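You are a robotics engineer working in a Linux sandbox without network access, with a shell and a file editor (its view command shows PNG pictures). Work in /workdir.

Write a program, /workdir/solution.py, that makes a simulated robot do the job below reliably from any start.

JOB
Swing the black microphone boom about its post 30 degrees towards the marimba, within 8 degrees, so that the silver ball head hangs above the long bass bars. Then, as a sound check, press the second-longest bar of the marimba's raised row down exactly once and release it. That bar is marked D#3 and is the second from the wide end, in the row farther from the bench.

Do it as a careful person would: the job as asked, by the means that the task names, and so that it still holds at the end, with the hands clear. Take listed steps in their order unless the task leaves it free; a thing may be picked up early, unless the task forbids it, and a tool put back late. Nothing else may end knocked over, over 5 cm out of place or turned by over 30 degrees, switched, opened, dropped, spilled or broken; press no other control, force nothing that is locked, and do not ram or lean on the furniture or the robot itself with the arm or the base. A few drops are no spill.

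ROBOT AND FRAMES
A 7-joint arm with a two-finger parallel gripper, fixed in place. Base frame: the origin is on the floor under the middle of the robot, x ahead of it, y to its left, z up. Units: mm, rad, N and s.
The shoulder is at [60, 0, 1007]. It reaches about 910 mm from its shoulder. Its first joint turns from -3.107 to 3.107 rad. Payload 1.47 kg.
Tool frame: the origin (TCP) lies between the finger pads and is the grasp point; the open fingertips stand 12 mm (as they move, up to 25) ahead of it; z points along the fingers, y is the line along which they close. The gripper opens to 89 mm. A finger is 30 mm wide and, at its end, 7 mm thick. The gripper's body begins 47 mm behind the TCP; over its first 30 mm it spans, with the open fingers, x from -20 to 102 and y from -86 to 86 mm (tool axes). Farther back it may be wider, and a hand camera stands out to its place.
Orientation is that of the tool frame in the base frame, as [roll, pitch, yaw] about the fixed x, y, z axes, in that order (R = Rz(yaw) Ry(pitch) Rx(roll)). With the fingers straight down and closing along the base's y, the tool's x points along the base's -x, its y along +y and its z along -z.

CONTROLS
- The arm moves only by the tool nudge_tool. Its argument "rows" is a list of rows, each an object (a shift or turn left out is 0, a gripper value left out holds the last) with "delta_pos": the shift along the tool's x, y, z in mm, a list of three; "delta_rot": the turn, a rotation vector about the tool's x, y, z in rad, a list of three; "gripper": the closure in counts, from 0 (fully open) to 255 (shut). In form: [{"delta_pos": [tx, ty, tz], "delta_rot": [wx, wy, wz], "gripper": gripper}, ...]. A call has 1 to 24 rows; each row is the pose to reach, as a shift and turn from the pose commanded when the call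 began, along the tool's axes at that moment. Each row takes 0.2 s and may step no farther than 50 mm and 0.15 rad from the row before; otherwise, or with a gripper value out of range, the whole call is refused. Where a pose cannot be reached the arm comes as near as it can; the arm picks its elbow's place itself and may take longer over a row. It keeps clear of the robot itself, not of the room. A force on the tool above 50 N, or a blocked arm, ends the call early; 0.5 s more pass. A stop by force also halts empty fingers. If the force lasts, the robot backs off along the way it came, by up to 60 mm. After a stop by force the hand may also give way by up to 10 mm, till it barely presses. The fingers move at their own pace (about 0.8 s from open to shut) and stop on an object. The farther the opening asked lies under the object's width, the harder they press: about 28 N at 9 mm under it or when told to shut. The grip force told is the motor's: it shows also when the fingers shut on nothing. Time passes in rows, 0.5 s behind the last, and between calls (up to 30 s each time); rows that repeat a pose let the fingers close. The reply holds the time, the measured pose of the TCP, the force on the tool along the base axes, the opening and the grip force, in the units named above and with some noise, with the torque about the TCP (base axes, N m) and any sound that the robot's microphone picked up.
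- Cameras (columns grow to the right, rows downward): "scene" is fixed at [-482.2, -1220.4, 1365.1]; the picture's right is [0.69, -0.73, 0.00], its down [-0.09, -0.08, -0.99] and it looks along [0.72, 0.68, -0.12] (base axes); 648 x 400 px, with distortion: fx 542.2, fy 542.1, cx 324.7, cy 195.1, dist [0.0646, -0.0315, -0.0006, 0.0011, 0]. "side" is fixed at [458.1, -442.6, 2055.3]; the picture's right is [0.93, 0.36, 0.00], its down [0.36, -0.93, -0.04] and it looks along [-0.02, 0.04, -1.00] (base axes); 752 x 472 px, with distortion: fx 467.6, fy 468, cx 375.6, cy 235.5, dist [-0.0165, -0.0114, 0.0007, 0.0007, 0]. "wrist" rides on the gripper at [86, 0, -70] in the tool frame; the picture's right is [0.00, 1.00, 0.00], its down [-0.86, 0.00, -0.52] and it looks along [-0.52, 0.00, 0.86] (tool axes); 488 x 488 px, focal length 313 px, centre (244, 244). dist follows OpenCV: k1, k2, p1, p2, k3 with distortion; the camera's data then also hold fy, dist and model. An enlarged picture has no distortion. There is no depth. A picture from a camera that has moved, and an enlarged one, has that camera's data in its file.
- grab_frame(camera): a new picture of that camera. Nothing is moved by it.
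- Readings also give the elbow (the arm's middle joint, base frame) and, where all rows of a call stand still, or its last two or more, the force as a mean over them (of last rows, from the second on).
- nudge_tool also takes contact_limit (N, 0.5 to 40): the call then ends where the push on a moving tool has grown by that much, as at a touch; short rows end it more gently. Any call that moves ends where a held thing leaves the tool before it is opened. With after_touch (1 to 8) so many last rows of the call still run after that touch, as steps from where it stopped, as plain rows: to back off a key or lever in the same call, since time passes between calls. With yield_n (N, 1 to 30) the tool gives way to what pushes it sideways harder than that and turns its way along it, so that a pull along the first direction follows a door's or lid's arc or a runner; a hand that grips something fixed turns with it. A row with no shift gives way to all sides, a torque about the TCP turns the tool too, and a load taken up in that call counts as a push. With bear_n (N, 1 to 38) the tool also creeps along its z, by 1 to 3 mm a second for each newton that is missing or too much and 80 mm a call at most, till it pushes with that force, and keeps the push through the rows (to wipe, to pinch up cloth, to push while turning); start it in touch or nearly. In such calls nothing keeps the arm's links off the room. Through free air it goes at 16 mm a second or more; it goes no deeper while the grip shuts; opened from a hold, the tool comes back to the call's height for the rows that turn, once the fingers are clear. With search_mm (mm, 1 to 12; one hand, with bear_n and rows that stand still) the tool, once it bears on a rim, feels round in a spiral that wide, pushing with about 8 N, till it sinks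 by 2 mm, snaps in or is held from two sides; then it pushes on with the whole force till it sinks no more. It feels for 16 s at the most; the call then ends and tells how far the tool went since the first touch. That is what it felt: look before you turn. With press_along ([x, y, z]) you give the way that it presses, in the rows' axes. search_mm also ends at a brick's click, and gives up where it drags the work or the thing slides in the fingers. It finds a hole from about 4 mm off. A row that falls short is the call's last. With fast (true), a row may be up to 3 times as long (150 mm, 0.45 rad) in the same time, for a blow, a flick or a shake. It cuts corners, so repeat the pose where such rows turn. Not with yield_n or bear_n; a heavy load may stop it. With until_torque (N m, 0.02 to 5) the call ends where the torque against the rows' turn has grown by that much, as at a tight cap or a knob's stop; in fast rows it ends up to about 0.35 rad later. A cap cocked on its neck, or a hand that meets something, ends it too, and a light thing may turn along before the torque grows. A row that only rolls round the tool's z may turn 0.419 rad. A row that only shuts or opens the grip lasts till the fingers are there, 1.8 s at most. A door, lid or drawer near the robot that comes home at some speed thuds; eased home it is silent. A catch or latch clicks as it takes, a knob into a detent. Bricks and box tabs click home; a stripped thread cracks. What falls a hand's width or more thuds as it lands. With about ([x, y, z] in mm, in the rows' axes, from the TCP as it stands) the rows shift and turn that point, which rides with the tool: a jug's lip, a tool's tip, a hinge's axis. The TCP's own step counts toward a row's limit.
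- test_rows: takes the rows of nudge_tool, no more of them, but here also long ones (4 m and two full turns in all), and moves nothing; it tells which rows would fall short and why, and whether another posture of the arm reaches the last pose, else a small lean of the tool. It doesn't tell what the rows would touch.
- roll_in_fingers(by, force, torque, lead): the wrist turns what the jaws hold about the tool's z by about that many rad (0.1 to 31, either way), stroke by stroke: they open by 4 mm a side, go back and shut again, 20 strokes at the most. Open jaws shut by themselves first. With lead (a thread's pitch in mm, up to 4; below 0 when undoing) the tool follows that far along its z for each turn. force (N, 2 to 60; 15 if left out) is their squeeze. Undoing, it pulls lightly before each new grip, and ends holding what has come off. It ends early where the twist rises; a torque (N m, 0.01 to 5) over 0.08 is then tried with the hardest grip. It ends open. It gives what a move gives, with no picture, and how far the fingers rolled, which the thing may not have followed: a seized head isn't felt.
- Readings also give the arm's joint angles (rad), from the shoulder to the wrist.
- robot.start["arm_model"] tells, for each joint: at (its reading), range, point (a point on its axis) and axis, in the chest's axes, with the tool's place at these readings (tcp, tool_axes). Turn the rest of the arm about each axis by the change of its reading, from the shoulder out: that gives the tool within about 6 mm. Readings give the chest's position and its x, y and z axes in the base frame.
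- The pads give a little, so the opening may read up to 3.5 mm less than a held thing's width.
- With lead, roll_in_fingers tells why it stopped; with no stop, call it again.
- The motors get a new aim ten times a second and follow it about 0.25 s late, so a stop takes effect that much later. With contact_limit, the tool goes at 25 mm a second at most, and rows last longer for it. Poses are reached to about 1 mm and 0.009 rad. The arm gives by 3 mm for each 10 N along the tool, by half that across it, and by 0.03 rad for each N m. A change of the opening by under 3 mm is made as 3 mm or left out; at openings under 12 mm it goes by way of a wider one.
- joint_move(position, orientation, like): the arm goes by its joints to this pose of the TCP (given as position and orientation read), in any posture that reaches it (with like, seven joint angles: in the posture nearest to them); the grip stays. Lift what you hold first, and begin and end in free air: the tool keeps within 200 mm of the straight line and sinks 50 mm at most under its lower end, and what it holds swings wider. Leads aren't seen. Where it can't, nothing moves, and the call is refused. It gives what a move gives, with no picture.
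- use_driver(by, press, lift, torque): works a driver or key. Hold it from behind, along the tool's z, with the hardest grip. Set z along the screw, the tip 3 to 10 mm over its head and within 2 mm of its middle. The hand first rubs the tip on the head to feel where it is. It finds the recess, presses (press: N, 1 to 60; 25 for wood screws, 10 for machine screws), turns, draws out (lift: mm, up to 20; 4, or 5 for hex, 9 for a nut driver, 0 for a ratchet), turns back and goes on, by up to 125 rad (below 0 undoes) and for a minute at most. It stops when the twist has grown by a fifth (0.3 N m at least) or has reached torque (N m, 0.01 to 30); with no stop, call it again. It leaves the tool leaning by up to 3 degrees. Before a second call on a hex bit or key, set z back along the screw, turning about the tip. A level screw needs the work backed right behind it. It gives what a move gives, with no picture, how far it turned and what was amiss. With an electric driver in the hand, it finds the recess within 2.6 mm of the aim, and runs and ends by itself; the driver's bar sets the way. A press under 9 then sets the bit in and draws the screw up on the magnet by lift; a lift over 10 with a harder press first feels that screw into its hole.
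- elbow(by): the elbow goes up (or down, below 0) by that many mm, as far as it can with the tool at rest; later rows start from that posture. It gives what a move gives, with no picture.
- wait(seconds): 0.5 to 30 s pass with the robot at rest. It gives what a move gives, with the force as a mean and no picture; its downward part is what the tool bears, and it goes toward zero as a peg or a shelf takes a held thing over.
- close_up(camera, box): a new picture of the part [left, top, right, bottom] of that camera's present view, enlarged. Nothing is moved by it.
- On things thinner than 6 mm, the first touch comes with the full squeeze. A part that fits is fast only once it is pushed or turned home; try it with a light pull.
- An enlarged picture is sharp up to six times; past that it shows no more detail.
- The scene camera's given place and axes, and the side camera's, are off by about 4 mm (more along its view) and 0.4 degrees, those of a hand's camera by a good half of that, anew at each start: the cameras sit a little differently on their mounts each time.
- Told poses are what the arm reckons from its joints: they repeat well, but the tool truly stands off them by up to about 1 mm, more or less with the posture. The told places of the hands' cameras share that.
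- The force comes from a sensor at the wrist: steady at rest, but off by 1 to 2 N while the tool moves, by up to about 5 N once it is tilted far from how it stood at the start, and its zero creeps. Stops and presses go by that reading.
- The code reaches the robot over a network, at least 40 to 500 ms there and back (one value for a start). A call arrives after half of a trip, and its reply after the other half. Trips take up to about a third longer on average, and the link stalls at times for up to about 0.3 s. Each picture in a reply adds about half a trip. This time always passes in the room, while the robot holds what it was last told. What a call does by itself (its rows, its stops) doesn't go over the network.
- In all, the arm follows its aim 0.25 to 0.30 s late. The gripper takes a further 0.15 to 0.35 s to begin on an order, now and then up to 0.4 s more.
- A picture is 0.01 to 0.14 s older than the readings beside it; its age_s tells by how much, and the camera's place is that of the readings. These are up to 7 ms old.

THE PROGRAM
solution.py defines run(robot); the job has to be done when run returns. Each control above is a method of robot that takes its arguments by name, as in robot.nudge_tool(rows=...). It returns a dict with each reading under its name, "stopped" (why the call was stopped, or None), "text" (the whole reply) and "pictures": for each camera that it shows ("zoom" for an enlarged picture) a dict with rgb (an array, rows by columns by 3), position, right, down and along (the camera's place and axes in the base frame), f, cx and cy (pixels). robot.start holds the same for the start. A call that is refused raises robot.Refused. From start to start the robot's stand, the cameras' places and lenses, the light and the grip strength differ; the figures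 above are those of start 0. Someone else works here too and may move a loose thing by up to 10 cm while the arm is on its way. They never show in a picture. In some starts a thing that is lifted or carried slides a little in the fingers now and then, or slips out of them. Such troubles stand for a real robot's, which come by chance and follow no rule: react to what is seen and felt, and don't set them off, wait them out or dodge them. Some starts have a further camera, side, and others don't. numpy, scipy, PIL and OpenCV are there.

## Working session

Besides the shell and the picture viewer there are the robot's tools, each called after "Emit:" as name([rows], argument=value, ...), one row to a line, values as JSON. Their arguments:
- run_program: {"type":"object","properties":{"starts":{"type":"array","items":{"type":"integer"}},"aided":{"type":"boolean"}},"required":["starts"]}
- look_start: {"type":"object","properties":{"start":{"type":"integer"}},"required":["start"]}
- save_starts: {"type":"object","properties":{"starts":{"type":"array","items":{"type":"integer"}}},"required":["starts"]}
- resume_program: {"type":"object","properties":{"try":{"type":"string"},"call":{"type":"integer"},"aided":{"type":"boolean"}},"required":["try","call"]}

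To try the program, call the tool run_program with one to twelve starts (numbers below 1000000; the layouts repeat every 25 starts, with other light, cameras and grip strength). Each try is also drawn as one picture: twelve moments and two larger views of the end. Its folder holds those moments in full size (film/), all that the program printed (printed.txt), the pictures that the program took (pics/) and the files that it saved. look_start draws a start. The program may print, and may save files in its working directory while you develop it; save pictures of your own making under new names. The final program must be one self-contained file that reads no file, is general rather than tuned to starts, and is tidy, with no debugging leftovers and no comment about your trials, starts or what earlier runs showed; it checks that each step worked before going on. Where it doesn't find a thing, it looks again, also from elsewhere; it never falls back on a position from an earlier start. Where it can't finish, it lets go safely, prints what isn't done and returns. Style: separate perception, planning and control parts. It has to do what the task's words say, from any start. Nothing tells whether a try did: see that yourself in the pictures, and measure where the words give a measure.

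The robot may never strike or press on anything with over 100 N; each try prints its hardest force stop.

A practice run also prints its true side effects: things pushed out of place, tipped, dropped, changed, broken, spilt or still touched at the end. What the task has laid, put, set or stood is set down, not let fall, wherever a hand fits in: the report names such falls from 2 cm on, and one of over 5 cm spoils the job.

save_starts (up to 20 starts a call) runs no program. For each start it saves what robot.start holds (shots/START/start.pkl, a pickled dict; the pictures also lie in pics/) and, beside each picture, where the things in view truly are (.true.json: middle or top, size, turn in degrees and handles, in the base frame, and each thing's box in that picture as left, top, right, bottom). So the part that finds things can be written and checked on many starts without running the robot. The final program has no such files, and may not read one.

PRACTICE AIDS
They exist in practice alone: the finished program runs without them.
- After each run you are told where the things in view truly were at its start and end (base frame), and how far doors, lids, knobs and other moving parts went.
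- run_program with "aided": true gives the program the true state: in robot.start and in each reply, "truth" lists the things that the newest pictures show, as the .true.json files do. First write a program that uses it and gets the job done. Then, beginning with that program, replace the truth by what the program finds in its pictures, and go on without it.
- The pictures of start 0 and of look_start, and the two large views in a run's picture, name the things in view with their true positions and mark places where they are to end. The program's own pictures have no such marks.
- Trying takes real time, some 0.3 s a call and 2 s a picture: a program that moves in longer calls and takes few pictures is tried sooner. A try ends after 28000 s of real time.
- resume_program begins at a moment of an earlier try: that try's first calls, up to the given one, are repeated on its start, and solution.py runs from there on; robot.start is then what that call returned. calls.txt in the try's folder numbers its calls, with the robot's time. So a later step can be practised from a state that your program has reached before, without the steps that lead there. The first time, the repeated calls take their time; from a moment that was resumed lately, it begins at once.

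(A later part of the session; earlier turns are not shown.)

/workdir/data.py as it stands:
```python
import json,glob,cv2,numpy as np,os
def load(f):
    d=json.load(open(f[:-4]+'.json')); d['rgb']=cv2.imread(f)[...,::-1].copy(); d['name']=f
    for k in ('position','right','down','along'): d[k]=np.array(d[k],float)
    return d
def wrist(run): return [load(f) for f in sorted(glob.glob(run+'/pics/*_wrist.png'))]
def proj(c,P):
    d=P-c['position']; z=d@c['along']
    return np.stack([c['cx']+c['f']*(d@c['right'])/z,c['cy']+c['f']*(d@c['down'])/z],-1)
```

View /workdir/view/a.png

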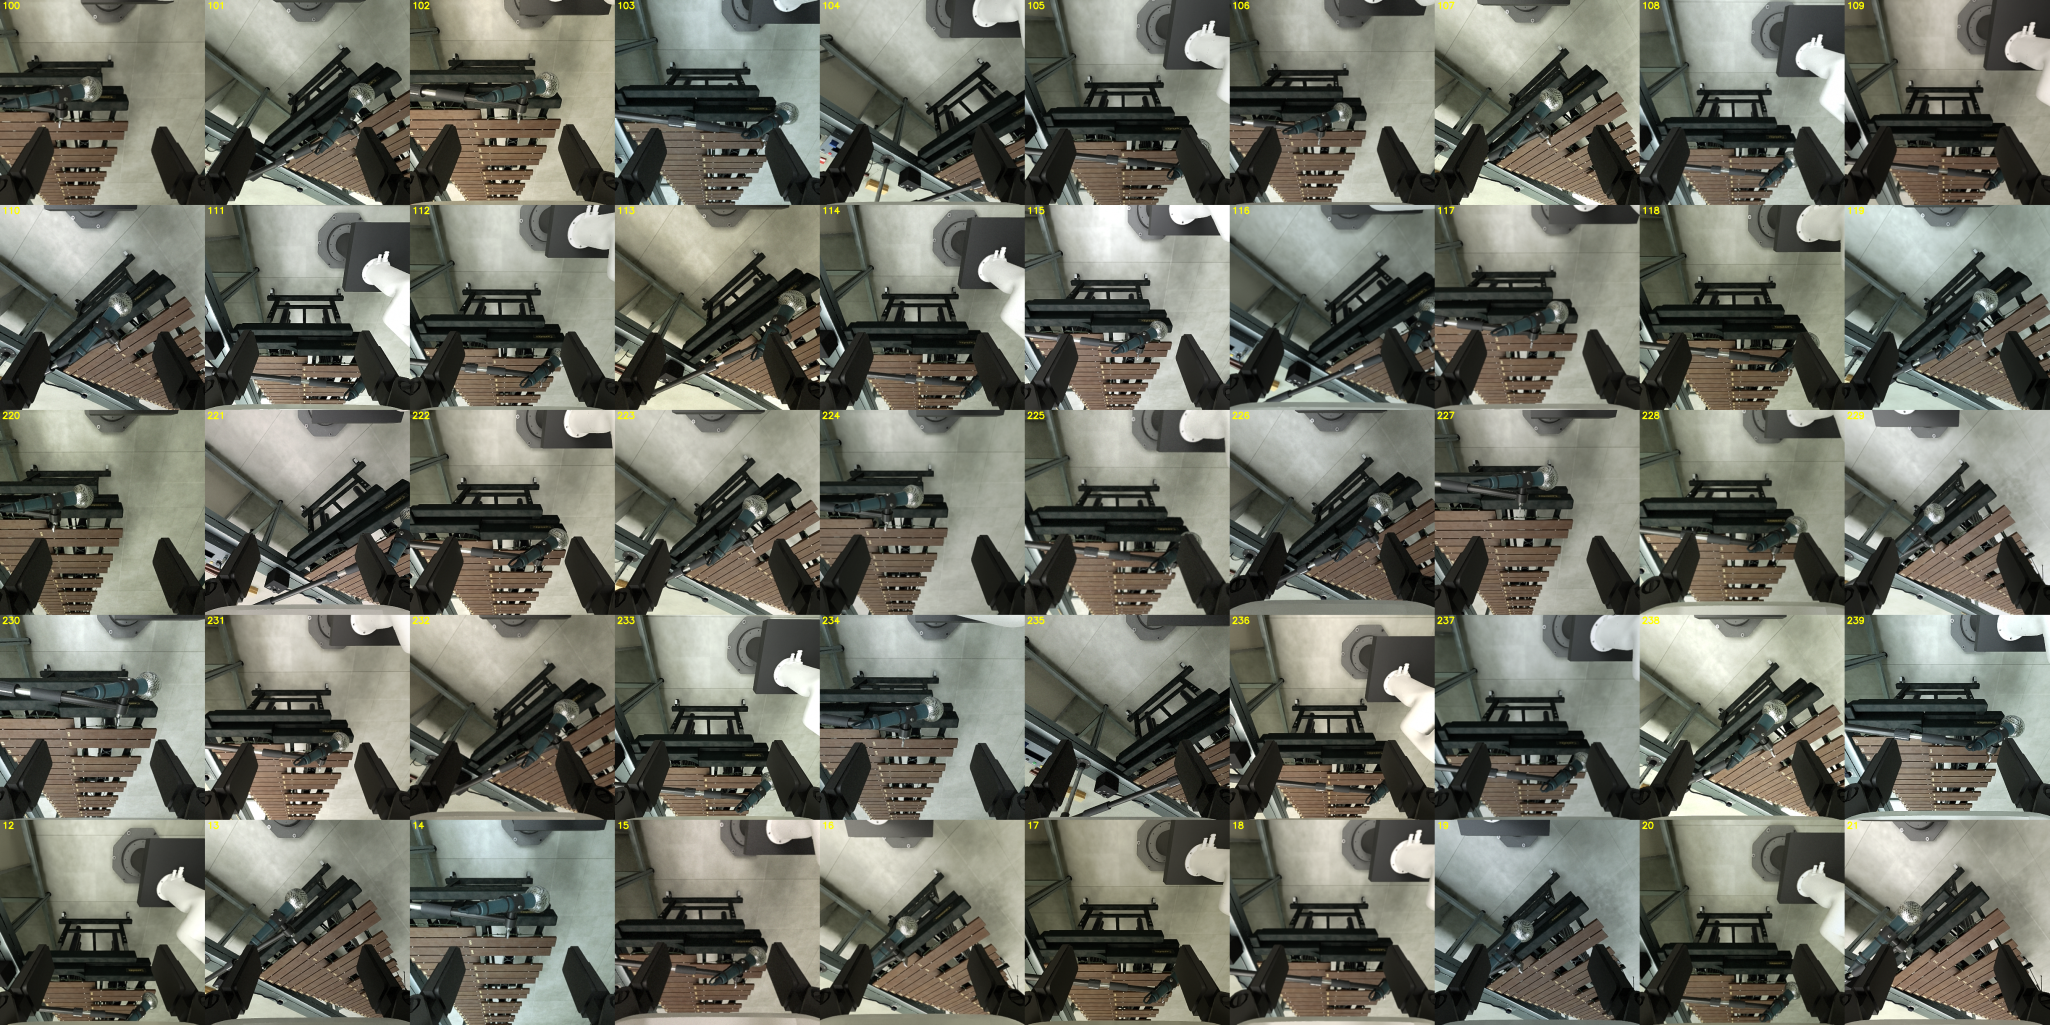

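```bash
cd /workdir; mkdir -p parts; cp solution.py parts/aided_v1.py; cat > parts/perception.py <<'E'
"""Swing the microphone boom over the marimba, then press the bar D#3 once.

Perception fits the boom's shape and counts the marimba's bars in pictures from
the hand camera, planning turns these into hand poses, and control carries them
out and checks each step.  Lengths are mm, angles rad, forces N.
"""
from dataclasses import dataclass, replace

import cv2
import numpy as np
from scipy import ndimage, optimize
from scipy.spatial.transform import Rotation

UP = np.array([0.0, 0.0, 1.0])


class Unfinished(Exception):
    """A step did not work, so the job cannot go on."""


def level(angle):
    """The level unit vector(s) with this heading."""
    return np.stack([np.cos(angle), np.sin(angle), np.zeros_like(angle)], axis=-1)


def heading_of(vector):
    return np.arctan2(vector[..., 1], vector[..., 0])


def unit(vector):
    return vector / (np.linalg.norm(vector, axis=-1, keepdims=True) + 1e-9)


def wrapped(angle):
    return (angle + np.pi) % (2 * np.pi) - np.pi


# =============================================================================
# Perception: pictures
# =============================================================================

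# The part of the hand camera's picture that the open hand leaves free, as
# (right, down) from the centre in focal lengths; the left half is its mirror.
FREE_OUTLINE = [(0.0, -1.0), (1.0, -1.0), (1.0, 0.58), (0.50, 0.10), (0.39, 0.10),
                (0.31, 0.36), (0.43, 0.64), (0.0, 0.64)]


class View:
    """One picture of the hand camera, with maps of its edges and of brown wood."""

    def __init__(self, picture):
        self.rgb = np.ascontiguousarray(picture["rgb"], dtype=np.uint8)
        self.position = np.array(picture["position"], float)
        self.axes = np.array([picture[name] for name in ("right", "down", "along")], float)
        self.focal = float(picture["f"])
        self.centre = np.array([picture["cx"], picture["cy"]]) - 0.5
        self.free = self._free_mask()
        self.sharp_edges = self._edge_map()
        self.soft_edges = 1.5 * cv2.GaussianBlur(self.sharp_edges, (0, 0), 1.5)
        self.wood = self._wood_map()

    def _free_mask(self):
        half = np.array(FREE_OUTLINE)
        outline = np.vstack([half, half[::-1] * [-1, 1]]) * self.focal + self.centre
        mask = np.zeros(self.rgb.shape[:2], np.float32)
        cv2.fillPoly(mask, [np.round(outline).astype(np.int32)], 1.0)
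        return mask

    def _edge_map(self):
        """Cosine and sine of twice each edge's normal angle, whatever its contrast."""
        tone = cv2.GaussianBlur(np.sqrt(self.rgb.astype(np.float32) + 10), (0, 0), 0.8)
        gx, gy = (cv2.Sobel(tone, cv2.CV_32F, *order, scale=1 / 8) for order in ((1, 0), (0, 1)))
        xx, yy, xy = (cv2.GaussianBlur((a * b).mean(axis=2), (0, 0), 0.6)
                      for a, b in ((gx, gx), (gy, gy), (gx, gy)))
        strongest = cv2.dilate(xx + yy, np.ones((5, 5), np.uint8))
        return np.dstack([xx - yy, 2 * xy]) / (strongest + 0.02)[..., None]

    def _wood_map(self):
        """1 on the bars' tops, 0 on grey or dark things; the floor sets the white balance."""
        red, green, _ = cv2.split(cv2.GaussianBlur(self.rgb.astype(np.float32), (0, 0), 0.7))
        free = self.free > 0
        ratio = (red + 5) / (green + 5)
        cast = np.percentile(ratio[free & (green >= np.median(green[free]))], 30)
        excess = red - cast * green
        brown = free & (ratio > 1.2 * cast) & (red > 40)
        if brown.sum() < 500:
            return np.zeros_like(red)
        return np.clip((excess / np.median(excess[brown]) - 0.3) / 0.5, 0, 1).astype(np.float32)

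    def sample(self, image, points):
        """The image's values at points of the room, and which of them are in sight."""
        local = (points - self.position) @ self.axes.T
        depth = local[..., 2:]
        pixels = np.where(depth > 1, self.focal * local[..., :2] / np.maximum(depth, 1) + self.centre, -9)
        pixels = pixels.astype(np.float32).reshape(-1, points.shape[-2], 2)
        values = cv2.remap(image, pixels, None, cv2.INTER_LINEAR)
        seen = cv2.remap(self.free, pixels, None, cv2.INTER_LINEAR) > 0.99
        return values.reshape(points.shape[:-1] + image.shape[2:]), seen.reshape(points.shape[:-1])

    def straight_edges(self, shortest=30):
        """The rays through both ends of each long straight edge."""
        grey = cv2.cvtColor(self.rgb, cv2.COLOR_RGB2GRAY)
        found = cv2.createLineSegmentDetector().detect(grey)[0]
        if found is None:
            return np.zeros((0, 2, 3))
        ends = found.reshape(-1, 2, 2)
        column, row = ends.mean(axis=1).astype(int).T
        ends = ends[(np.linalg.norm(ends[:, 0] - ends[:, 1], axis=1) > shortest) & (self.free[row, column] > 0)]
        return np.dstack([(ends - self.centre) / self.focal, np.ones(ends.shape[:2])]) @ self.axes


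# =============================================================================
# Perception: the boom
# =============================================================================

# The boom's shape as cylinders (from, to, radius), measured from the hinge:
# along the boom, and upward along the post.
TUBE_RADIUS = 8.7
BOOM_SHAPE = [(-155, -95, 20.0),            # counterweight
              (-80, -25, TUBE_RADIUS),
              (25, 130, TUBE_RADIUS),
              (130, 250, 12.3),             # sleeve
              (250, 483, TUBE_RADIUS),      # bare tube, where the hand grips
              (483, 517, 12.5),             # clutch
              (517, 545, 6.5),
              (545, 600, 10.5),             # extension
              (600, 700, 7.3)]
POST_SHAPE = [(-190, -40, 12.0), (-35, 12, 17.0)]
HEAD_REACH = 810                # from the hinge to the far side of the ball head
BOOM_HEIGHTS = np.arange(960, 1280, 8.0)
CHANCE_EDGE = 0.25              # edge evidence that clutter gives, too


@dataclass(frozen=True)
class Boom:
    hinge: np.ndarray
    heading: float

    def point(self, reach):
        return self.hinge + reach * level(self.heading)


def stations(shape, step):
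    """Evenly spaced places along a row of cylinders, and the radius at each."""
    return np.array([(at, radius) for start, end, radius in shape
                     for at in np.arange(start + step / 2, end, step)]).T


def outline_support(views, centres, axes, radii, soft):
    """For rows of cylinder slices: the edge evidence on their outlines, and the samples in sight."""
    support = count = 0.0
    for view in views:
        side = unit(np.cross(axes, centres - view.position))
        nx, ny = np.moveaxis(unit(side @ view.axes[:2].T), -1, 0)
        for sign in (-1, 1):
            edge, seen = view.sample(view.soft_edges if soft else view.sharp_edges,
                                     centres + sign * radii[:, None] * side)
            evidence = edge[..., 0] * (nx * nx - ny * ny) + edge[..., 1] * 2 * nx * ny
            support = support + ((np.maximum(evidence, 0) - CHANCE_EDGE) * seen).sum(axis=-1)
            count = count + seen.sum(axis=-1)
    return support, count


def boom_support(views, hinges, headings, step=5.0, soft=False):
    """The mm of outline that support each pose of boom and post, and the mm in sight."""
    hinges, axes = np.atleast_2d(hinges)[:, None], level(np.atleast_1d(headings))[:, None]
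    total = 0.0
    for shape, axis in ((BOOM_SHAPE, axes), (POST_SHAPE, UP)):
        at, radii = stations(shape, step)
        total = total + np.array(np.broadcast_arrays(
            *outline_support(views, hinges + at[:, None] * axis, axis, radii, soft), np.zeros(len(axes)))[:2])
    return step * total


def tube_candidates(views, most=30):
    """Level tubes (a point and a heading) that have one straight edge and show in the other views."""
    candidates = []
    along = np.linspace(0, 1, 8)[:, None]
    for view in views:
        rays = view.straight_edges()
        rays = rays[(rays[..., 2] < -0.2).all(axis=1)]
        if len(rays) == 0:
            continue
        drop = np.repeat(BOOM_HEIGHTS, 2) - view.position[2]
        ends = view.position + rays[:, None] / rays[:, None, :, 2:] * drop[:, None, None]
        axes = unit(ends[:, :, 1:] - ends[:, :, :1])
        side = unit(np.cross(rays[:, 0], rays[:, 1]))[:, None, None]
        offset = np.tile([-TUBE_RADIUS, TUBE_RADIUS], len(BOOM_HEIGHTS))[:, None, None]
        centres = ends[:, :, :1] * (1 - along) + ends[:, :, 1:] * along + offset * side
        support, _ = outline_support(views, centres, axes, np.full(len(along), TUBE_RADIUS), soft=True)
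        candidates += [(support[i, k], centres[i, k].mean(axis=0), heading_of(axes[i, k, 0]))
                       for i, k in enumerate(support.argmax(axis=1))]
    candidates.sort(key=lambda candidate: -candidate[0])
    return [candidate[1:] for candidate in candidates[:most]]


def refine_boom(views, boom, soft):
    """The best-supported pose near this one, with its support."""
    lever = 400.0
    frame = np.array([3 * level(boom.heading), level(boom.heading + np.pi / 2), UP])

    def moved(x):
        return Boom(boom.hinge + x[:3] @ frame, boom.heading + (x[3] - x[1]) / lever)

    def cost(x):
        pose = moved(x)
        return -boom_support(views, pose.hinge, pose.heading, 10.0 if soft else 4.0, soft)[0, 0]

    simplex = np.vstack([np.zeros(4), (5.0 if soft else 2.0) * np.eye(4)])
    fit = optimize.minimize(cost, np.zeros(4), method="Nelder-Mead",
                            options={"initial_simplex": simplex, "xatol": 0.3, "fatol": 3.0, "maxfev": 200})
    return moved(fit.x), -fit.fun


def slide_boom(views, point, heading):
    """The best place for the boom's shape on the line through this point, with its support."""
    reach = np.tile(np.arange(-100, 700, 12.0), 2)
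    headings = heading + np.repeat([0, np.pi], len(reach) // 2)
    hinges = point - reach[:, None] * level(headings)
    support = boom_support(views, hinges, headings, step=15.0, soft=True)[0]
    best = support.argmax()
    return Boom(hinges[best], headings[best]), support[best]


def best_first(fits):
    return [boom for boom, _ in sorted(fits, key=lambda fit: -fit[1])]


def find_boom(views):
    """The boom, or None unless several views agree on it."""
    rough = best_first(slide_boom(views, *tube) for tube in tube_candidates(views))
    if not rough:
        return None
    boom = best_first(refine_boom(views, boom, soft=True) for boom in rough[:6])[0]
    boom, _ = slide_boom(views, boom.point(300), boom.heading)
    for soft in (True, False):
        boom, _ = refine_boom(views, boom, soft)
    each = np.array([boom_support([view], boom.hinge, boom.heading)[:, 0] for view in views])
    support, in_sight = each.sum(axis=0)
    find_boom.dbg = (each[:, 0].round(), support, support / in_sight)
    return boom if (each[:, 0] > 100).sum() >= 2 and support > 0.2 * in_sight else None


def track_boom(views, boom, span=np.radians(45)):
    """The boom's present heading about its known hinge, or None if it doesn't show."""
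    headings = boom.heading + np.arange(-span, span, np.radians(0.15))
    support, in_sight = boom_support(views, boom.hinge, headings, soft=True)
    best = support.argmax()
    track_boom.dbg = (support[best], support[best] / in_sight[best], support[abs(headings-headings[best])>0.06].max())
    if support[best] < max(100, 0.12 * in_sight[best]):
        return None
    return replace(boom, heading=headings[best])
E
cat > test_boom.py <<'E'
import sys,time,json,glob,numpy as np
sys.path.insert(0,'parts')
from perception import *
from data import wrist
np.set_printoptions(precision=1,suppress=True,linewidth=200)
for run in sys.argv[1:]:
    T=json.load(open(run+'/truth.json')); piv=np.array(T['microphone boom']['pivot']); d=np.array(T['boom clutch']['centre'])-piv; th0=np.arctan2(d[1],d[0])
    V=[View(p) for p in wrist(run)]
    t=time.time(); b=find_boom(V[1:8]); dt=time.time()-t
    if b is None: print(run,'NONE',find_boom.dbg); continue
    e=b.hinge-piv
    print(run,'%.1fs'%dt,'err',np.array([e@level(th0),e@level(th0+np.pi/2),e[2]]),'deg %.2f'%np.degrees(wrapped(b.heading-th0)),find_boom.dbg)
    for idx in ([8],[9],[10],[11],[10,11,12]):
        c=track_boom([V[i] for i in idx],b); print('    ',idx,c and '%.2f'%np.degrees(wrapped(c.heading-b.heading)),np.array(track_boom.dbg)*[1,100,1],end='')
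    print()
E
python3 test_boom.py runs/005*
```

```text
runs/005_start0 2.2s err [ 299.6 -830.8 -173.7] deg 100.23 (array([228., 559., 231., -25.,   0.,   0.,   0.]), np.float64(993.2226511508657), np.float64(0.20457727109183638))
     [8] None [63.2  4.4 -6.9]     [9] 0.30 [305.7  20.1   9.9]     [10] -0.45 [525.6  26.5 258.1]     [11] -1.50 [473.7  24.2 204.1]     [10, 11, 12] -1.20 [760.1  17.2 372.3]
runs/005_start10 2.3s err [-0.1  0.1  1.2] deg -0.02 (array([  0.,   0.,  56., 339., 513., 419.,   0.]), np.float64(1325.5385790782511), np.float64(0.33857945825753544))
     [8] 0.15 [228.8  25.1  77.8]     [9] 0.15 [225.6  27.5  58.5]     [10] -30.15 [480.9  26.1 154.5]     [11] -30.00 [187.7  21.5   0. ]     [10, 11, 12] -30.15 [706.1  24.1  91.9]
runs/005_start12 2.1s err [ 159.3  -17.2 -168.1] deg -80.12 (array([129., 532., 392.,   0.,   0.,   0.,   0.]), np.float64(1053.6220521279229), np.float64(0.20720197681965052))
     [8] -2.10 [170.1  23.8  54.1]     [9] -0.60 [252.6  36.3   0. ]     [10] 0.60 [415.8  21.  241.1]     [11] -0.75 [409.6  23.7 177.2]     [10, 11, 12] 1.20 [628.5  16.9 356.5]
runs/005_start2 2.3s err [ 298.5 -857.1 -174.9] deg 100.26 (array([268., 579., 313., -15.,   0.,   0.,   0.]), np.float64(1143.994333685913), np.float64(0.23442506837826088))
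     [8] None [52.7  3.7  3.9]     [9] 0.30 [268.4  18.   48.1]     [10] -0.00 [537.4  27.1 252.5]     [11] -1.65 [432.7  21.9 225.4]     [10, 11, 12] 0.15 [821.2  18.7 359.2]
runs/005_start4 NONE (array([  0.,   0., 256., 333., 307., 139.,  80.]), np.float64(1115.9801920177524), np.float64(0.1869313554468597))
runs/005_start8 2.5s err [ 154.5   28.7 -166.6] deg -80.16 (array([255., 528., 323.,   0.,   0.,   0.,   0.]), np.float64(1105.2950492411126), np.float64(0.23976031436900488))
     [8] -1.95 [160.6  25.3  21.4]     [9] -0.60 [218.9  34.5   0. ]     [10] 0.45 [405.1  20.5  65.7]     [11] -0.75 [291.   19.5  84.4]     [10, 11, 12] 0.30 [455.4  13.1 165.2]
```

```bash
cd /workdir; python3 - <<'E'
import sys,json,glob,numpy as np
sys.path.insert(0,'parts')
from perception import *
from data import wrist
np.set_printoptions(precision=2,suppress=True,linewidth=200)
for run in ['runs/005_start0','runs/005_start4','runs/005_start12']:
    T=json.load(open(run+'/truth.json')); piv=np.array(T['microphone boom']['pivot']); d=np.array(T['boom clutch']['centre'])-piv; th0=np.arctan2(d[1],d[0])
    V=[View(p) for p in wrist(run)]
    b,s=refine_boom(V[1:8],Boom(piv,th0),False); print(run,'truth support',s,b.hinge-piv)
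    for i,v in enumerate(V[1:10]):
        luma=v.rgb.astype(np.float32).mean(2); ref=np.percentile(luma[v.free>0],80)
        for a,bb in((30,120),(140,240),(260,470)):
            c=b.hinge+np.linspace(a,bb,20)[:,None]*level(b.heading); side=unit(np.cross(level(b.heading),c-v.position))
            val,seen=v.sample(luma,c[None]+np.arange(-15,16,3)[:,None,None]*side)
            if seen.all(0).sum()>8: print(i,a,int(ref),np.median(val[:,seen.all(0)],axis=1)/ref)
E
```

```text
runs/005_start0 truth support 998.7907111279535 [ 1.93  3.88 -0.04]
0 30 199 [0.98 0.99 0.79 0.45 0.56 0.47 0.28 0.29 0.82 0.99 0.98]
0 140 199 [0.15 0.34 0.41 0.48 0.5  0.46 0.39 0.32 0.27 0.65 0.97]
0 260 199 [0.26 0.24 0.29 0.46 0.59 0.6  0.31 0.17 0.28 0.23 0.24]
1 30 182 [0.43 0.26 0.31 0.27 0.4  0.5  0.38 0.29 0.82 0.94 0.93]
1 140 182 [0.29 0.26 0.29 0.36 0.42 0.44 0.43 0.39 0.31 0.53 0.76]
1 260 182 [0.68 0.68 0.51 0.19 0.44 0.49 0.55 0.23 0.64 0.74 0.73]
7 260 136 [0.27 0.28 0.37 0.4  0.44 0.28 0.18 0.19 0.04 0.04 0.08]
8 260 137 [0.59 0.57 0.52 0.39 0.32 0.2  0.17 0.24 0.4  0.25 0.3 ]
runs/005_start4 truth support 1298.9281755799757 [-5.23  2.32  1.77]
3 140 206 [0.26 0.27 0.34 0.4  0.47 0.5  0.49 0.45 0.37 0.43 0.69]
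4 30 217 [0.91 0.95 0.76 0.32 0.53 0.43 0.26 0.17 0.79 1.01 1.01]
4 140 217 [0.55 0.38 0.37 0.45 0.47 0.45 0.38 0.32 0.25 0.39 0.91]
4 260 217 [0.09 0.16 0.25 0.34 0.56 0.63 0.3  0.14 0.24 0.2  0.21]
5 30 202 [0.86 0.86 0.73 0.4  0.6  0.38 0.16 0.09 0.69 0.87 0.86]
5 140 202 [0.23 0.3  0.37 0.41 0.4  0.35 0.28 0.22 0.17 0.11 0.05]
7 260 170 [0.28 0.3  0.39 0.41 0.46 0.28 0.19 0.24 0.06 0.06 0.08]
8 260 151 [0.57 0.55 0.53 0.35 0.3  0.2  0.16 0.18 0.3  0.17 0.29]
runs/005_start12 truth support 1150.46269026938 [-1.55 -3.25 -0.31]
0 30 186 [0.93 0.96 0.7  0.38 0.56 0.39 0.23 0.19 0.86 0.99 0.98]
0 140 186 [0.19 0.32 0.41 0.47 0.49 0.45 0.37 0.3  0.24 0.34 0.6 ]
0 260 186 [0.22 0.2  0.21 0.42 0.58 0.65 0.27 0.14 0.15 0.11 0.11]
1 30 180 [0.83 0.84 0.54 0.24 0.43 0.49 0.35 0.23 0.43 0.57 0.93]
1 140 180 [0.87 0.36 0.31 0.39 0.44 0.47 0.45 0.4  0.32 0.26 0.37]
1 260 180 [0.33 0.34 0.32 0.21 0.49 0.63 0.56 0.19 0.35 0.41 0.41]
2 260 131 [0.37 0.4  0.38 0.28 0.62 0.74 0.48 0.22 0.45 0.45 0.41]
7 260 130 [0.27 0.29 0.29 0.42 0.4  0.54 0.29 0.2  0.27 0.06 0.07]
8 260 131 [0.64 0.59 0.58 0.53 0.42 0.35 0.23 0.19 0.36 0.37 0.42]
```

```bash
cd /workdir; python3 - <<'E'
s=open('parts/perception.py').read()
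s=s.replace('''        self.wood = self._wood_map()
''','''        self.wood = self._wood_map()
        self.dark = self._dark_map()
''')
s=s.replace('''    def sample(self, image, points):''','''    def _dark_map(self):
        """1 on dark grey things, 0 on wood and on what is about as light as the floor."""
        grey = cv2.GaussianBlur(self.rgb.astype(np.float32).mean(axis=2), (0, 0), 1.5)
        lightness = grey / np.percentile(grey[self.free > 0], 85)
        return (np.clip((0.85 - lightness) / 0.25, 0, 1) * (1 - self.wood)).astype(np.float32)

    def sample(self, image, points):''')
a=s.index('def outline_support'); b=s.index('def boom_support')
s=s[:a]+'''def outline_support(views, centres, axes, radii, soft):
    """For rows of cylinder slices: how many look dark between two edges, and how many are in sight."""
    support = count = 0.0
    for view in views:
        side = unit(np.cross(axes, centres - view.position))
        nx, ny = np.moveaxis(unit(side @ view.axes[:2].T), -1, 0)
        half = radii[:, None] * side
        evidence, in_sight = 1.0, True
        for sign in (-1, 1):
            edge, seen = view.sample(view.soft_edges if soft else view.sharp_edges, centres + sign * half)
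            dark, _ = view.sample(view.dark, centres + 0.5 * sign * half)
            aligned = edge[..., 0] * (nx * nx - ny * ny) + edge[..., 1] * 2 * nx * ny
            evidence = evidence * np.sqrt(np.maximum(aligned, 0.03)) * dark
            in_sight = in_sight & seen
        support = support + ((evidence - CHANCE_EDGE) * in_sight).sum(axis=-1)
        count = count + in_sight.sum(axis=-1)
    return support, count


'''+s[b:]
s=s.replace("CHANCE_EDGE = 0.25 ","CHANCE_EDGE = 0.15 ")
s=s.replace('''    boom = best_first(refine_boom(views, boom, soft=True) for boom in rough[:6])[0]
''','''    fits=[refine_boom(views, boom, soft=True) for boom in rough[:12]]
    boom = best_first(fits)[0]
    print('   ',[(int(f[1]),int(f[0].hinge[2])) for f in fits])
''')
open('parts/perception.py','w').write(s)
E
python3 test_boom.py runs/005* | sed 's/np.float64//g'
```

```text
    [(623, 1116), (434, 1037), (477, 1094), (478, 1093), (477, 1094), (436, 1053), (436, 1069), (422, 1031), (388, 1133), (369, 1069), (370, 1069), (466, 1088)]
runs/005_start0 4.2s err [ 4.1 -1.3 -0.2] deg 0.12 (array([290., 181., 105.,   0.,   0.,   0.,   0.]), (576.1029445373646), (0.3879481107995721))
     [8] -0.15 [191.3  42.   27.5]     [9] -0.45 [157.5  37.1  19.6]     [10] -30.30 [284.6  31.6  51.5]     [11] -30.15 [109.7  25.8  11.9]     [10, 11, 12] -30.15 [418.1  29.4  37.3]
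    [(682, 954), (693, 947), (656, 964), (704, 940), (864, 883), (626, 971), (693, 948), (600, 979), (558, 985), (694, 1117), (694, 1117), (496, 1081)]
runs/005_start10 5.4s err [   9.9  598.4 -244.8] deg -79.93 (array([  0.,   0.,   0.,  78., 286., 186., 224.]), (774.168236557208), (0.2711622544858872))
     [8] None [ 0. nan  0.]     [9] None [ 0. nan  0.]     [10] -0.15 [202.8  49.5  64.2]     [11] None [14.6 16.2  3.4]     [10, 11, 12] -0.15 [191.6  39.5  69.2]
    [(686, 1113), (686, 1113), (681, 1114), (685, 1113), (716, 789), (674, 1112), (493, 1089), (656, 800), (550, 939), (492, 1090), (532, 951), (410, 1012)]
runs/005_start12 4.9s err [  64.2  -13.7 -325.6] deg 99.90 (array([344., 165.,  63.,   0.,   0.,   0.,   0.]), (572.338549619698), (0.30937218898362057))
     [8] None [ 0. nan  0.]     [9] None [ 0. nan  0.]     [10] -0.15 [202.2  31.8  92.4]     [11] None [88.  27.5 73.7]     [10, 11, 12] -0.30 [290.   30.4 150.7]
    [(530, 1112), (452, 953), (439, 962), (418, 1004), (334, 1133), (330, 1140), (327, 1147), (329, 1140), (523, 1114), (521, 1114), (305, 1169), (521, 1114)]
runs/005_start2 4.6s err [-5.  -0.7 -3. ] deg 0.19 (array([296., 167.,  82.,   0.,   0.,   0.,   0.]), (545.0286395766454), (0.4342857685869685))
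     [8] -0.00 [142.2  31.6  25.1]     [9] -0.45 [150.2  35.3  12.2]     [10] -30.00 [306.   34.   43.8]     [11] None [89.1 21.7 14.3]     [10, 11, 12] -30.00 [417.2  30.1  39.7]
    [(652, 940), (620, 955), (704, 1116), (612, 963), (706, 1116), (705, 1116), (611, 964), (705, 1116), (577, 962), (491, 1087), (491, 1102), (493, 1085)]
runs/005_start4 4.6s err [4.3 2.6 1.2] deg -0.06 (array([  0.,   0.,  23., 163., 307., 237.,   0.]), (728.8219792844478), (0.38664295983259833))
     [8] -0.15 [169.7  36.9  20.1]     [9] -0.30 [153.1  36.9  16.9]     [10] -29.85 [285.4  31.   28.2]     [11] None [88.6 20.1  4.9]     [10, 11, 12] -30.00 [400.5  27.3  19.2]
    [(522, 980), (579, 1116), (578, 1116), (501, 1012), (493, 1019), (578, 1116), (511, 963), (491, 1020), (517, 995), (578, 1117), (484, 1003), (548, 979)]
runs/005_start8 3.7s err [1.6 4.2 1.5] deg -0.19 (array([337., 183.,  69.,   0.,   0.,   0.,   0.]), (588.6098682695605), (0.39240657884637364))
     [8] 0.15 [165.4  36.3  14.7]     [9] 0.15 [156.2  38.1  11.7]     [10] -29.70 [282.9  30.9  28.5]     [11] -29.70 [109.4  25.7   9.9]     [10, 11, 12] -29.70 [419.2  29.1  15.6]/workdir/parts/perception.py:262: RuntimeWarning: invalid value encountered in scalar divide
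  track_boom.dbg = (support[best], support[best] / in_sight[best], support[abs(headings-headings[best])>0.06].max())
```

```bash
cd /workdir; python3 - <<'E'
import sys,json,glob,numpy as np
sys.path.insert(0,'parts')
from perception import *
from data import wrist
rows=[]
for run,idx in [('runs/005_start0',[1,2,3]),('runs/005_start10',[4,5,6]),('runs/005_start2',[1,2,10])]:
    V=[View(p) for p in wrist(run)]
    r=[]
    for i in idx:
        v=V[i]; red,green,blue=cv2.split(cv2.GaussianBlur(v.rgb.astype(np.float32),(0,0),1.5)); free=v.free>0
        ratio=(red+5)/(green+5); cast=np.percentile(ratio[free&(green>=np.median(green[free]))],30)
        x=np.clip((ratio/cast-0.85)/0.35,0,1)
        im=cv2.applyColorMap((x*255).astype(np.uint8),cv2.COLORMAP_JET); im[~free]//=2
        r.append(im)
    r.append(np.dstack([v.dark*255]*3).astype(np.uint8))
    rows.append(np.hstack(r))
cv2.imwrite('view/a.png',cv2.resize(np.vstack(rows),None,fx=0.85,fy=0.85,interpolation=cv2.INTER_AREA))
E
```

```text
(no output)
```

View /workdir/view/a.png

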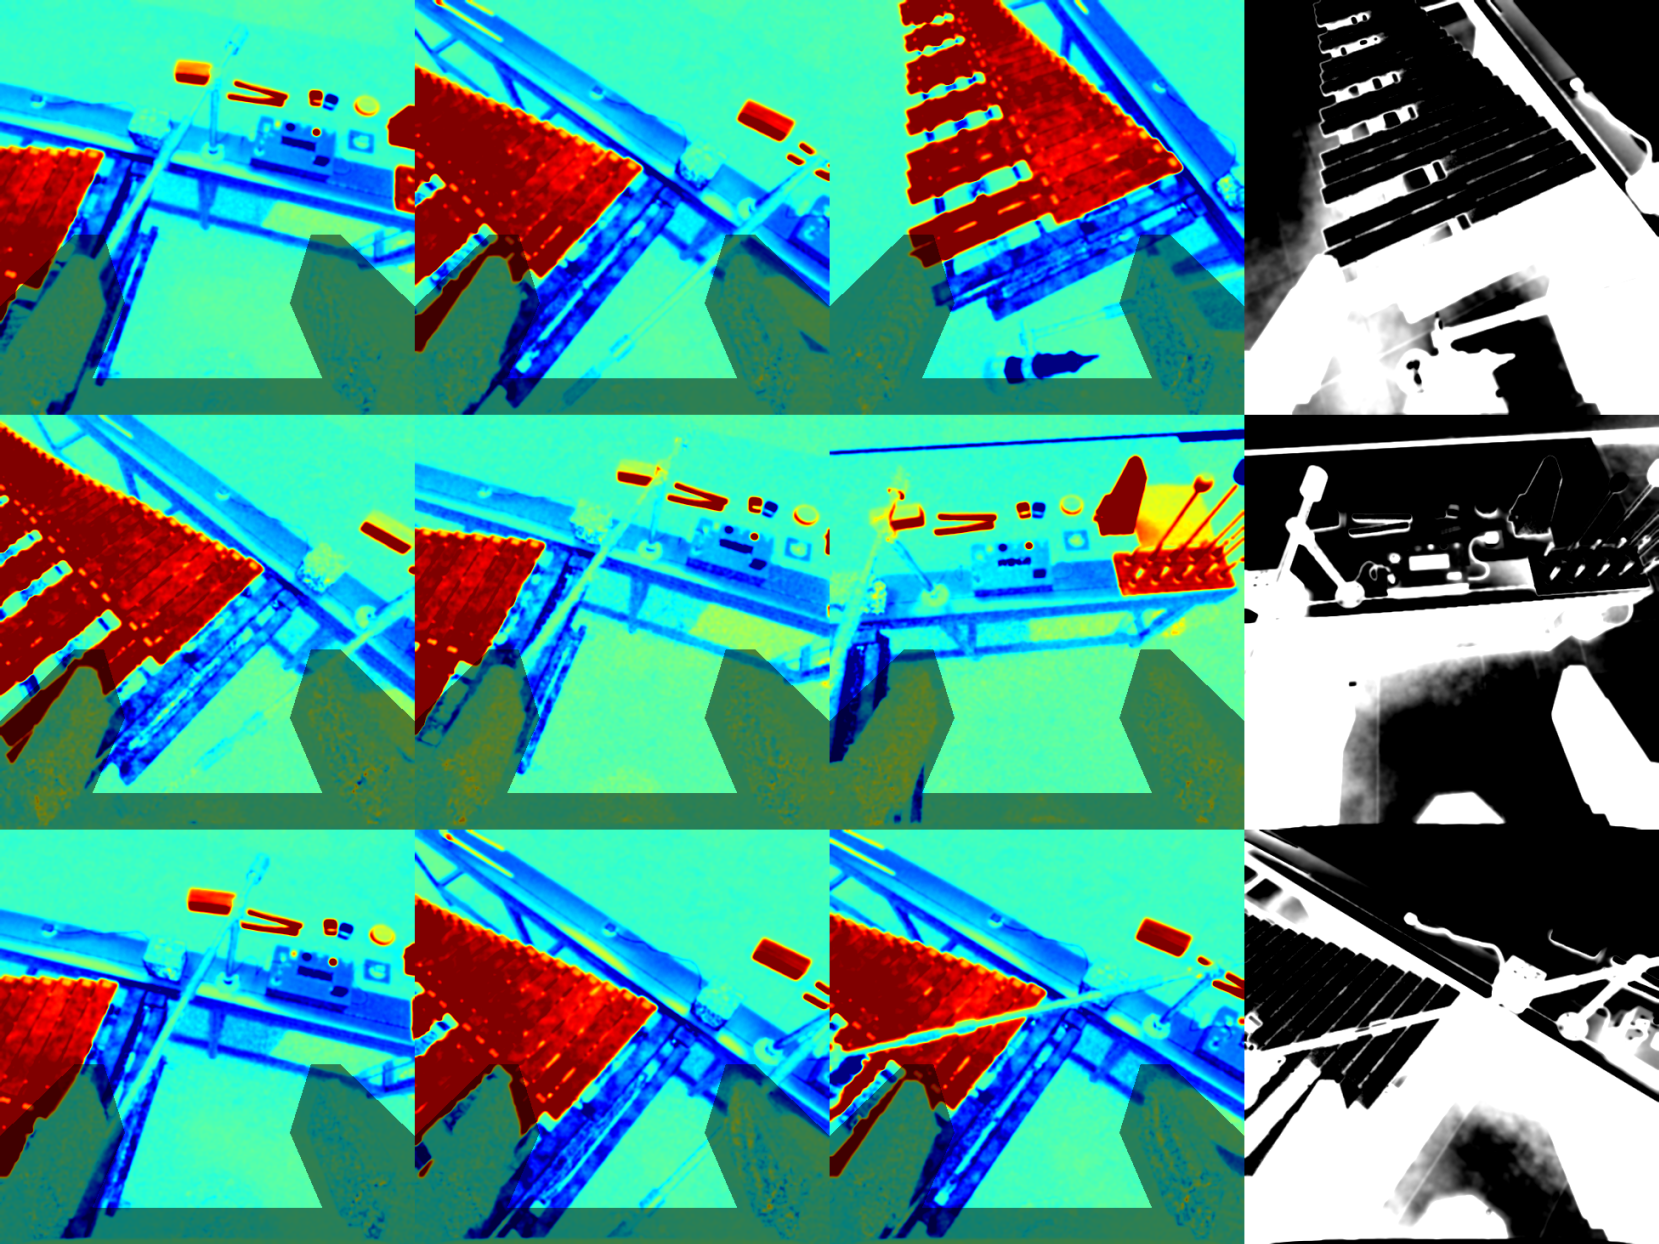

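```bash
cd /workdir; python3 - <<'E'
s=open('parts/perception.py').read()
s=s.replace('''        self.wood = self._wood_map()
        self.dark = self._dark_map()
''','''        self.wood, self.dark, self.neutral = self._colour_maps()
''')
a=s.index('    def _wood_map'); b=s.index('    def sample')
s=s[:a]+'''    def _colour_maps(self):
        """Maps from 0 to 1 of brown wood, of dark things, and of grey without a green tinge."""
        free = self.free > 0
        red, green, _ = cv2.split(cv2.GaussianBlur(self.rgb.astype(np.float32), (0, 0), 0.7))
        ratio = cv2.GaussianBlur((red + 5) / (green + 5), (0, 0), 1.2)
        light = ratio[free & (green >= np.median(green[free]))]
        white = np.median(light[light < 1.12 * np.percentile(light, 20)])
        excess = red - white * green
        brown = free & (ratio > 1.2 * white) & (red > 40)
        wood = ramp(excess / np.median(excess[brown]), 0.3, 0.8) if brown.sum() > 500 else np.zeros_like(red)
        lightness = cv2.GaussianBlur(green, (0, 0), 1.3) / np.percentile(green[free], 85)
        dark = ramp(lightness, 0.9, 0.65) * ramp(ratio / white, 1.25, 1.15)
        return wood, dark, ramp(ratio / white, 0.90, 0.97)

'''+s[b:]
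s=s.replace('''def wrapped(''','''def ramp(values, zero, one):
    return np.clip((values - zero) / (one - zero), 0, 1).astype(np.float32)


def wrapped(''')
a=s.index('def outline_support'); b=s.index('def boom_support')
s=s[:a]+'''def outline_support(views, centres, axes, radii, soft):
    """For rows of cylinder slices: how many look dark grey between two edges, and how many are in sight."""
    support = count = 0.0
    for view in views:
        side = unit(np.cross(axes, centres - view.position))
        nx, ny = np.moveaxis(unit(side @ view.axes[:2].T), -1, 0)
        outlined, in_sight = 1.0, True
        for sign in (-1, 1):
            edge, seen = view.sample(view.soft_edges if soft else view.sharp_edges,
                                     centres + sign * radii[:, None] * side)
            aligned = edge[..., 0] * (nx * nx - ny * ny) + edge[..., 1] * 2 * nx * ny
            outlined = outlined * np.sqrt(np.maximum(aligned, 0.03))
            in_sight = in_sight & seen
        dark, neutral = view.sample(view.dark, centres)[0], view.sample(view.neutral, centres)[0]
        evidence = outlined * dark * neutral - CHANCE_EDGE - SEE_THROUGH * (1 - dark)
        support = support + (evidence * in_sight).sum(axis=-1)
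        count = count + in_sight.sum(axis=-1)
    return support, count


'''+s[b:]
s=s.replace("CHANCE_EDGE = 0.15 ","SEE_THROUGH = 0.4\nCHANCE_EDGE = 0.15 ")
s=s.replace("support[best] / in_sight[best], supp","support[best] / (in_sight[best]+1), supp")
open('parts/perception.py','w').write(s)
E
python3 test_boom.py runs/005* | sed 's/np.float64//g'
```

```text
    [(607, 1116), (606, 1115), (606, 1116), (606, 1116), (606, 1116), (607, 1116), (606, 1116), (606, 1116), (606, 1116), (606, 1115), (607, 1116), (606, 1116)]
runs/005_start0 4.3s err [ 2.4 -1.5 -0.6] deg 0.14 (array([289., 167., 106.,   0.,   0.,   0.,   0.]), (561.4146828371481), (0.37805702547956105))
     [8] -0.15 [195.8  42.9   6.5]     [9] -0.45 [154.   36.6   0. ]     [10] -30.30 [284.7  31.6  -1.2]     [11] None [98.9 23.2  0. ]     [10, 11, 12] -30.15 [388.1  27.4 -41.8]
    [(681, 1116), (681, 1116), (674, 1115), (681, 1116), (681, 1116), (681, 1117), (681, 1116), (682, 1116), (681, 1117), (681, 1116), (681, 1117), (681, 1116)]
runs/005_start10 4.5s err [ 0.1 -0.1  1.1] deg 0.00 (array([  0.,   0.,  27., 154., 305., 231.,   0.]), (717.3397847983495), (0.386706083449245))
     [8] 0.15 [140.6  30.8   5.4]     [9] 0.15 [141.8  34.5   0. ]     [10] -30.15 [293.6  31.9   7.3]     [11] -29.85 [101.2  23.2   0. ]     [10, 11, 12] -30.15 [394.5  27.1 -63.4]
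    [(666, 1113), (666, 1113), (662, 1114), (666, 1113), (666, 1113), (667, 1113), (667, 1113), (667, 1113), (662, 1112), (634, 1117), (666, 1113), (666, 1112)]
runs/005_start12 4.3s err [-4.9  0.3 -2. ] deg -0.03 (array([318., 234., 106.,   0.,   0.,   0.,   0.]), (658.274360551818), (0.3606982797544208))
     [8] 0.15 [143.6  31.8   0. ]     [9] -0.00 [150.   35.6   0. ]     [10] -30.15 [302.9  33.2 -40.3]     [11] -30.00 [101.   22.9   0. ]     [10, 11, 12] -30.15 [400.7  27.5 -51.8]
    [(505, 1113), (506, 1113), (506, 1112), (498, 1115), (505, 1114), (504, 1113), (504, 1113), (499, 1114), (444, 1116), (297, 1093), (502, 1111), (505, 1114)]
runs/005_start2 4.1s err [-5.1 -0.7 -3.1] deg 0.18 (array([283., 154.,  82.,   0.,   0.,   0.,   0.]), (519.325246837541), (0.4138049775597937))
     [8] -0.00 [131.8  29.2   0. ]     [9] -0.45 [137.7  32.3   0. ]     [10] -30.00 [287.5  31.9 -36.8]     [11] None [83.5 20.3  0. ]     [10, 11, 12] -30.00 [391.9  28.3 -68.7]
    [(667, 1118), (669, 1118), (666, 1118), (673, 1116), (672, 1117), (670, 1116), (671, 1116), (673, 1116), (649, 1114), (670, 1117), (673, 1117), (669, 1117)]
runs/005_start4 3.6s err [4.9 2.9 1.5] deg -0.12 (array([  0.,   0.,  10., 142., 306., 233.,   0.]), (690.4980825250306), (0.3663119801193796))
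     [8] -0.15 [181.6  39.4   0. ]     [9] -0.30 [151.6  36.4   0. ]     [10] -30.00 [272.8  29.6 -11.2]     [11] -29.70 [103.   23.3   0. ]     [10, 11, 12] -29.85 [375.4  25.6 -76.3]
    [(565, 1116), (566, 1116), (565, 1117), (566, 1116), (565, 1116), (566, 1115), (528, 1114), (566, 1116), (550, 1119), (566, 1116), (566, 1116), (566, 1116)]
runs/005_start8 5.3s err [1.2 4.1 1.4] deg -0.18 (array([335., 172.,  70.,   0.,   0.,   0.,   0.]), (576.5266108586419), (0.3843510739057613))
     [8] 0.15 [164.6  36.1   2.6]     [9] 0.15 [152.1  37.    0. ]     [10] -29.70 [283.1  30.9   5.3]     [11] -29.70 [103.6  24.3   0. ]     [10, 11, 12] -29.70 [390.1  27.2 -64.1]
```

```bash
cd /workdir; python3 - <<'E'
s=open('parts/perception.py').read()
s=s.replace('''    print('   ',[(int(f[1]),int(f[0].hinge[2])) for f in fits])
''','')
s+='''

# =============================================================================
# Perception: the marimba
# =============================================================================

BAR_HEIGHTS = np.arange(660, 1020, 15.0)
CELL = 2.0                      # of the maps in which bars are counted


@dataclass(frozen=True)
class Bar:
    end: np.ndarray             # middle of the top's edge at the free end
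    inward: np.ndarray          # along the bar, towards the lower row
    treble: np.ndarray          # across the bar, towards the narrow end
    length: float
    pitch: float                # from bar to bar

    def point(self, distance):
        return self.end + distance * self.inward


def grid(origin, first, second, columns, rows):
    return origin + columns[None, :, None] * first + rows[:, None, None] * second


def wood_samples(views, points):
    wood, seen = (np.array(part) for part in zip(*(view.sample(view.wood, points) for view in views)))
    return wood * seen, seen


def wood_plan(views, points):
    """The mean of what the views show of wood at these points; NaN where none sees them."""
    wood, seen = wood_samples(views, points)
    return np.where(seen.any(axis=0), wood.sum(axis=0) / np.maximum(seen.sum(axis=0), 1), np.nan)


def wood_height(views, points, heights):
    """The height at which the views agree best on the wood's outline."""
    def agreement(height):
        wood, seen = wood_samples(views, points * [1, 1, 0] + height * UP)
        squares = (wood ** 2).sum(axis=0)
        return (wood.sum(axis=0) ** 2 - squares).sum() / (((seen.sum(axis=0) - 1) * squares).sum() + 1)
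    return max(heights, key=agreement)


def find_keyboard(views):
    """The middle of the largest patch of wood and the direction across its bars, or None."""
    span = np.arange(-1300, 1300, 12.0)
    points = grid(np.zeros(3), level(0.0), level(np.pi / 2), span, span)
    points = points + wood_height(views, points, BAR_HEIGHTS) * UP
    patches, count = ndimage.label(ndimage.binary_closing(wood_plan(views, points) > 0.4, iterations=2))
    if count == 0:
        return None
    middle = points[patches == 1 + np.bincount(patches.ravel())[1:].argmax()].mean(axis=0)
    span = np.arange(-400, 400, CELL)
    points = grid(middle, level(0.0), level(np.pi / 2), span, span)
    gy, gx = np.gradient(ndimage.gaussian_filter(wood_plan(views, points), 1.5))
    rough = np.angle(np.nansum((gx + 1j * gy) ** 2)) / 2

    def stripiness(angle):
        plan = wood_plan(views, grid(middle, level(angle), level(angle + np.pi / 2), span, span[::4]))
        return (np.nansum(np.diff(plan, axis=1), axis=0) ** 2).sum()
    return middle, level(max(rough + np.radians(np.arange(-5, 5.1, 0.5)), key=stripiness))


def wood_runs(profile, bridge=16.0):
    """(start, end) in cells of each stretch of wood; the slits between neighbouring bars are bridged."""
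    wood = ndimage.binary_closing(profile > 0.5, np.ones(int(bridge / CELL) | 1))
    runs = np.flatnonzero(np.diff(np.r_[0, wood, 0])).reshape(-1, 2)
    return runs[(runs[:, 1] - runs[:, 0]) * CELL > 25]


def bass_groups(profile):
    """The first two runs, if after a clear stretch they are a group of two bars, a gap, and one of three."""
    runs = wood_runs(profile)
    if len(runs) < 2:
        return None
    (a, b), (c, d) = runs[:2]
    pair = b - a
    clear_before = a > pair and not np.isnan(profile[a - pair:d + 4]).any()
    fits = 80 < pair * CELL < 170 and 0.3 < (c - b) / pair < 0.75 and 1.25 < (d - c) / pair < 1.7
    return runs[:2].ravel() if clear_before and fits else None


def count_bars(views, middle, treble):
    """The raised row's second bar, counting in this direction, or None if the groups don't fit."""
    span = np.arange(-1000, 1000, CELL)
    along = np.cross(UP, treble)
    plan = wood_plan(views, grid(middle, treble, along, span, span))
    groups = {row: bass_groups(plan[row - 5:row + 5].mean(axis=0)) for row in range(5, len(span) - 5, 5)}
    groups = {row: edges for row, edges in groups.items() if edges is not None}
    if len(groups) < 8:
        return None
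    edges = np.median(list(groups.values()), axis=0)
    row = int(np.median([row for row, found in groups.items() if np.abs(found - edges).max() < 6] or [0]))
    pitch = (edges[1] - edges[0]) / 2
    column, gap_column = int(edges[1] - pitch / 2), int(edges[1:3].mean())

    def lengthwise(at):
        return wood_runs(plan[:, at - 8:at + 8].mean(axis=1), bridge=60.0)
    bar = next((run for run in lengthwise(column) if run[0] < row < run[1]), None)
    lower_row = max(lengthwise(gap_column), key=np.ptp, default=None)
    if bar is None or lower_row is None:
        return None
    # Through the gap beside the bar, wood shows only where the lower row begins.
    sign = 1 if lower_row[0] > row else -1
    end, root = (bar[0], lower_row[0]) if sign > 0 else (bar[1], lower_row[1])
    if not 200 < sign * (root - end) * CELL < 600:
        return None
    place = middle + (span[0] + (column - 0.5) * CELL) * treble + (span[0] + (end - 0.5) * CELL) * along
    return Bar(place, sign * along, treble, abs(root - end) * CELL, pitch * CELL)


def find_bar(views):
    """D#3, the second bar of the raised row from the wide end, or None."""
    keyboard = find_keyboard(views)
    if keyboard is None:
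        return None
    middle, across = keyboard
    found = [bar for bar in (count_bars(views, middle, sign * across) for sign in (1, -1)) if bar]
    if len(found) != 1:
        return None
    bar = found[0]
    raised = grid(bar.end, bar.treble, bar.inward,
                  np.arange(-bar.pitch, 7 * bar.pitch, CELL), np.arange(-50, 0.7 * bar.length, CELL))
    height = wood_height(views, raised, middle[2] + np.arange(-30, 60, 2.0))
    return count_bars(views, np.r_[middle[:2], height], bar.treble)


def recentre_bar(view, bar, distance):
    """The bar, corrected sideways by a close picture of the place to press, or None if it isn't there."""
    span = np.arange(-4 * bar.pitch, 3 * bar.pitch, CELL)
    plan = wood_plan([view], grid(bar.point(distance), bar.treble, bar.inward, span, np.arange(-15, 15, CELL)))
    for start, end in wood_runs(plan.mean(axis=0)):
        pair = (end - start) * CELL
        shift = span[0] + (end - 0.5) * CELL - pair / 4
        if abs(pair / (2 * bar.pitch) - 1) < 0.15 and abs(shift) < 0.5 * bar.pitch:
            return replace(bar, end=bar.end + shift * bar.treble)
    return None
'''
open('parts/perception.py','w').write(s)
E
cat > test_bar.py <<'E'
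import sys,time,json,glob,numpy as np
sys.path.insert(0,'parts')
from perception import *
from data import wrist
np.set_printoptions(precision=1,suppress=True,linewidth=200)
for run in sys.argv[1:]:
    T=json.load(open(run+'/truth.json')); piv=np.array(T['microphone boom']['pivot']); d=np.array(T['boom clutch']['centre'])-piv; th0=np.arctan2(d[1],d[0])
    c=np.array(T['bass d sharp bar']['centre']); v=level(th0+np.radians(10)); u=level(th0-np.radians(80))
    V=[View(p) for p in wrist(run)]
    t=time.time(); b=find_bar(V[1:8]); dt=time.time()-t
    if b is None: print(run,'NONE',find_keyboard(V[1:8])); continue
    e=b.point(100)-c
    r=recentre_bar(V[13],b,100)
    print(run,'%.1fs'%dt,'err u,v,z',np.array([e@u,e@v,e[2]]),'dir %.2f'%np.degrees(np.arcsin(b.inward@u)),'%.2f %.2f'%(b.inward@v,b.treble@u),b.length,b.pitch,'rec',r and '%.1f'%((r.point(100)-c)@u))
E
python3 test_bar.py runs/005*
```

```text
runs/005_start0 2.5s err u,v,z [ -4.5 105.1   5. ] dir 0.31 -1.00 1.00 382.0 58.0 rec -3.0
runs/005_start10 2.2s err u,v,z [ -0.7 104.6   1. ] dir -0.02 -1.00 1.00 372.0 59.0 rec -1.2
runs/005_start12 2.1s err u,v,z [  1.5 104.1   1. ] dir 0.13 -1.00 1.00 376.0 60.0 rec -1.0
runs/005_start2 2.1s err u,v,z [ -0.2 107.9   1. ] dir 0.22 -1.00 1.00 382.0 60.0 rec 0.8
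runs/005_start4 2.3s err u,v,z [ -4.7 104.6   2. ] dir -0.26 -1.00 1.00 376.0 60.0 rec -3.7
runs/005_start8 2.5s err u,v,z [ -1.8 103.1   5. ] dir -0.16 -1.00 1.00 378.0 60.0 rec -2.3
```

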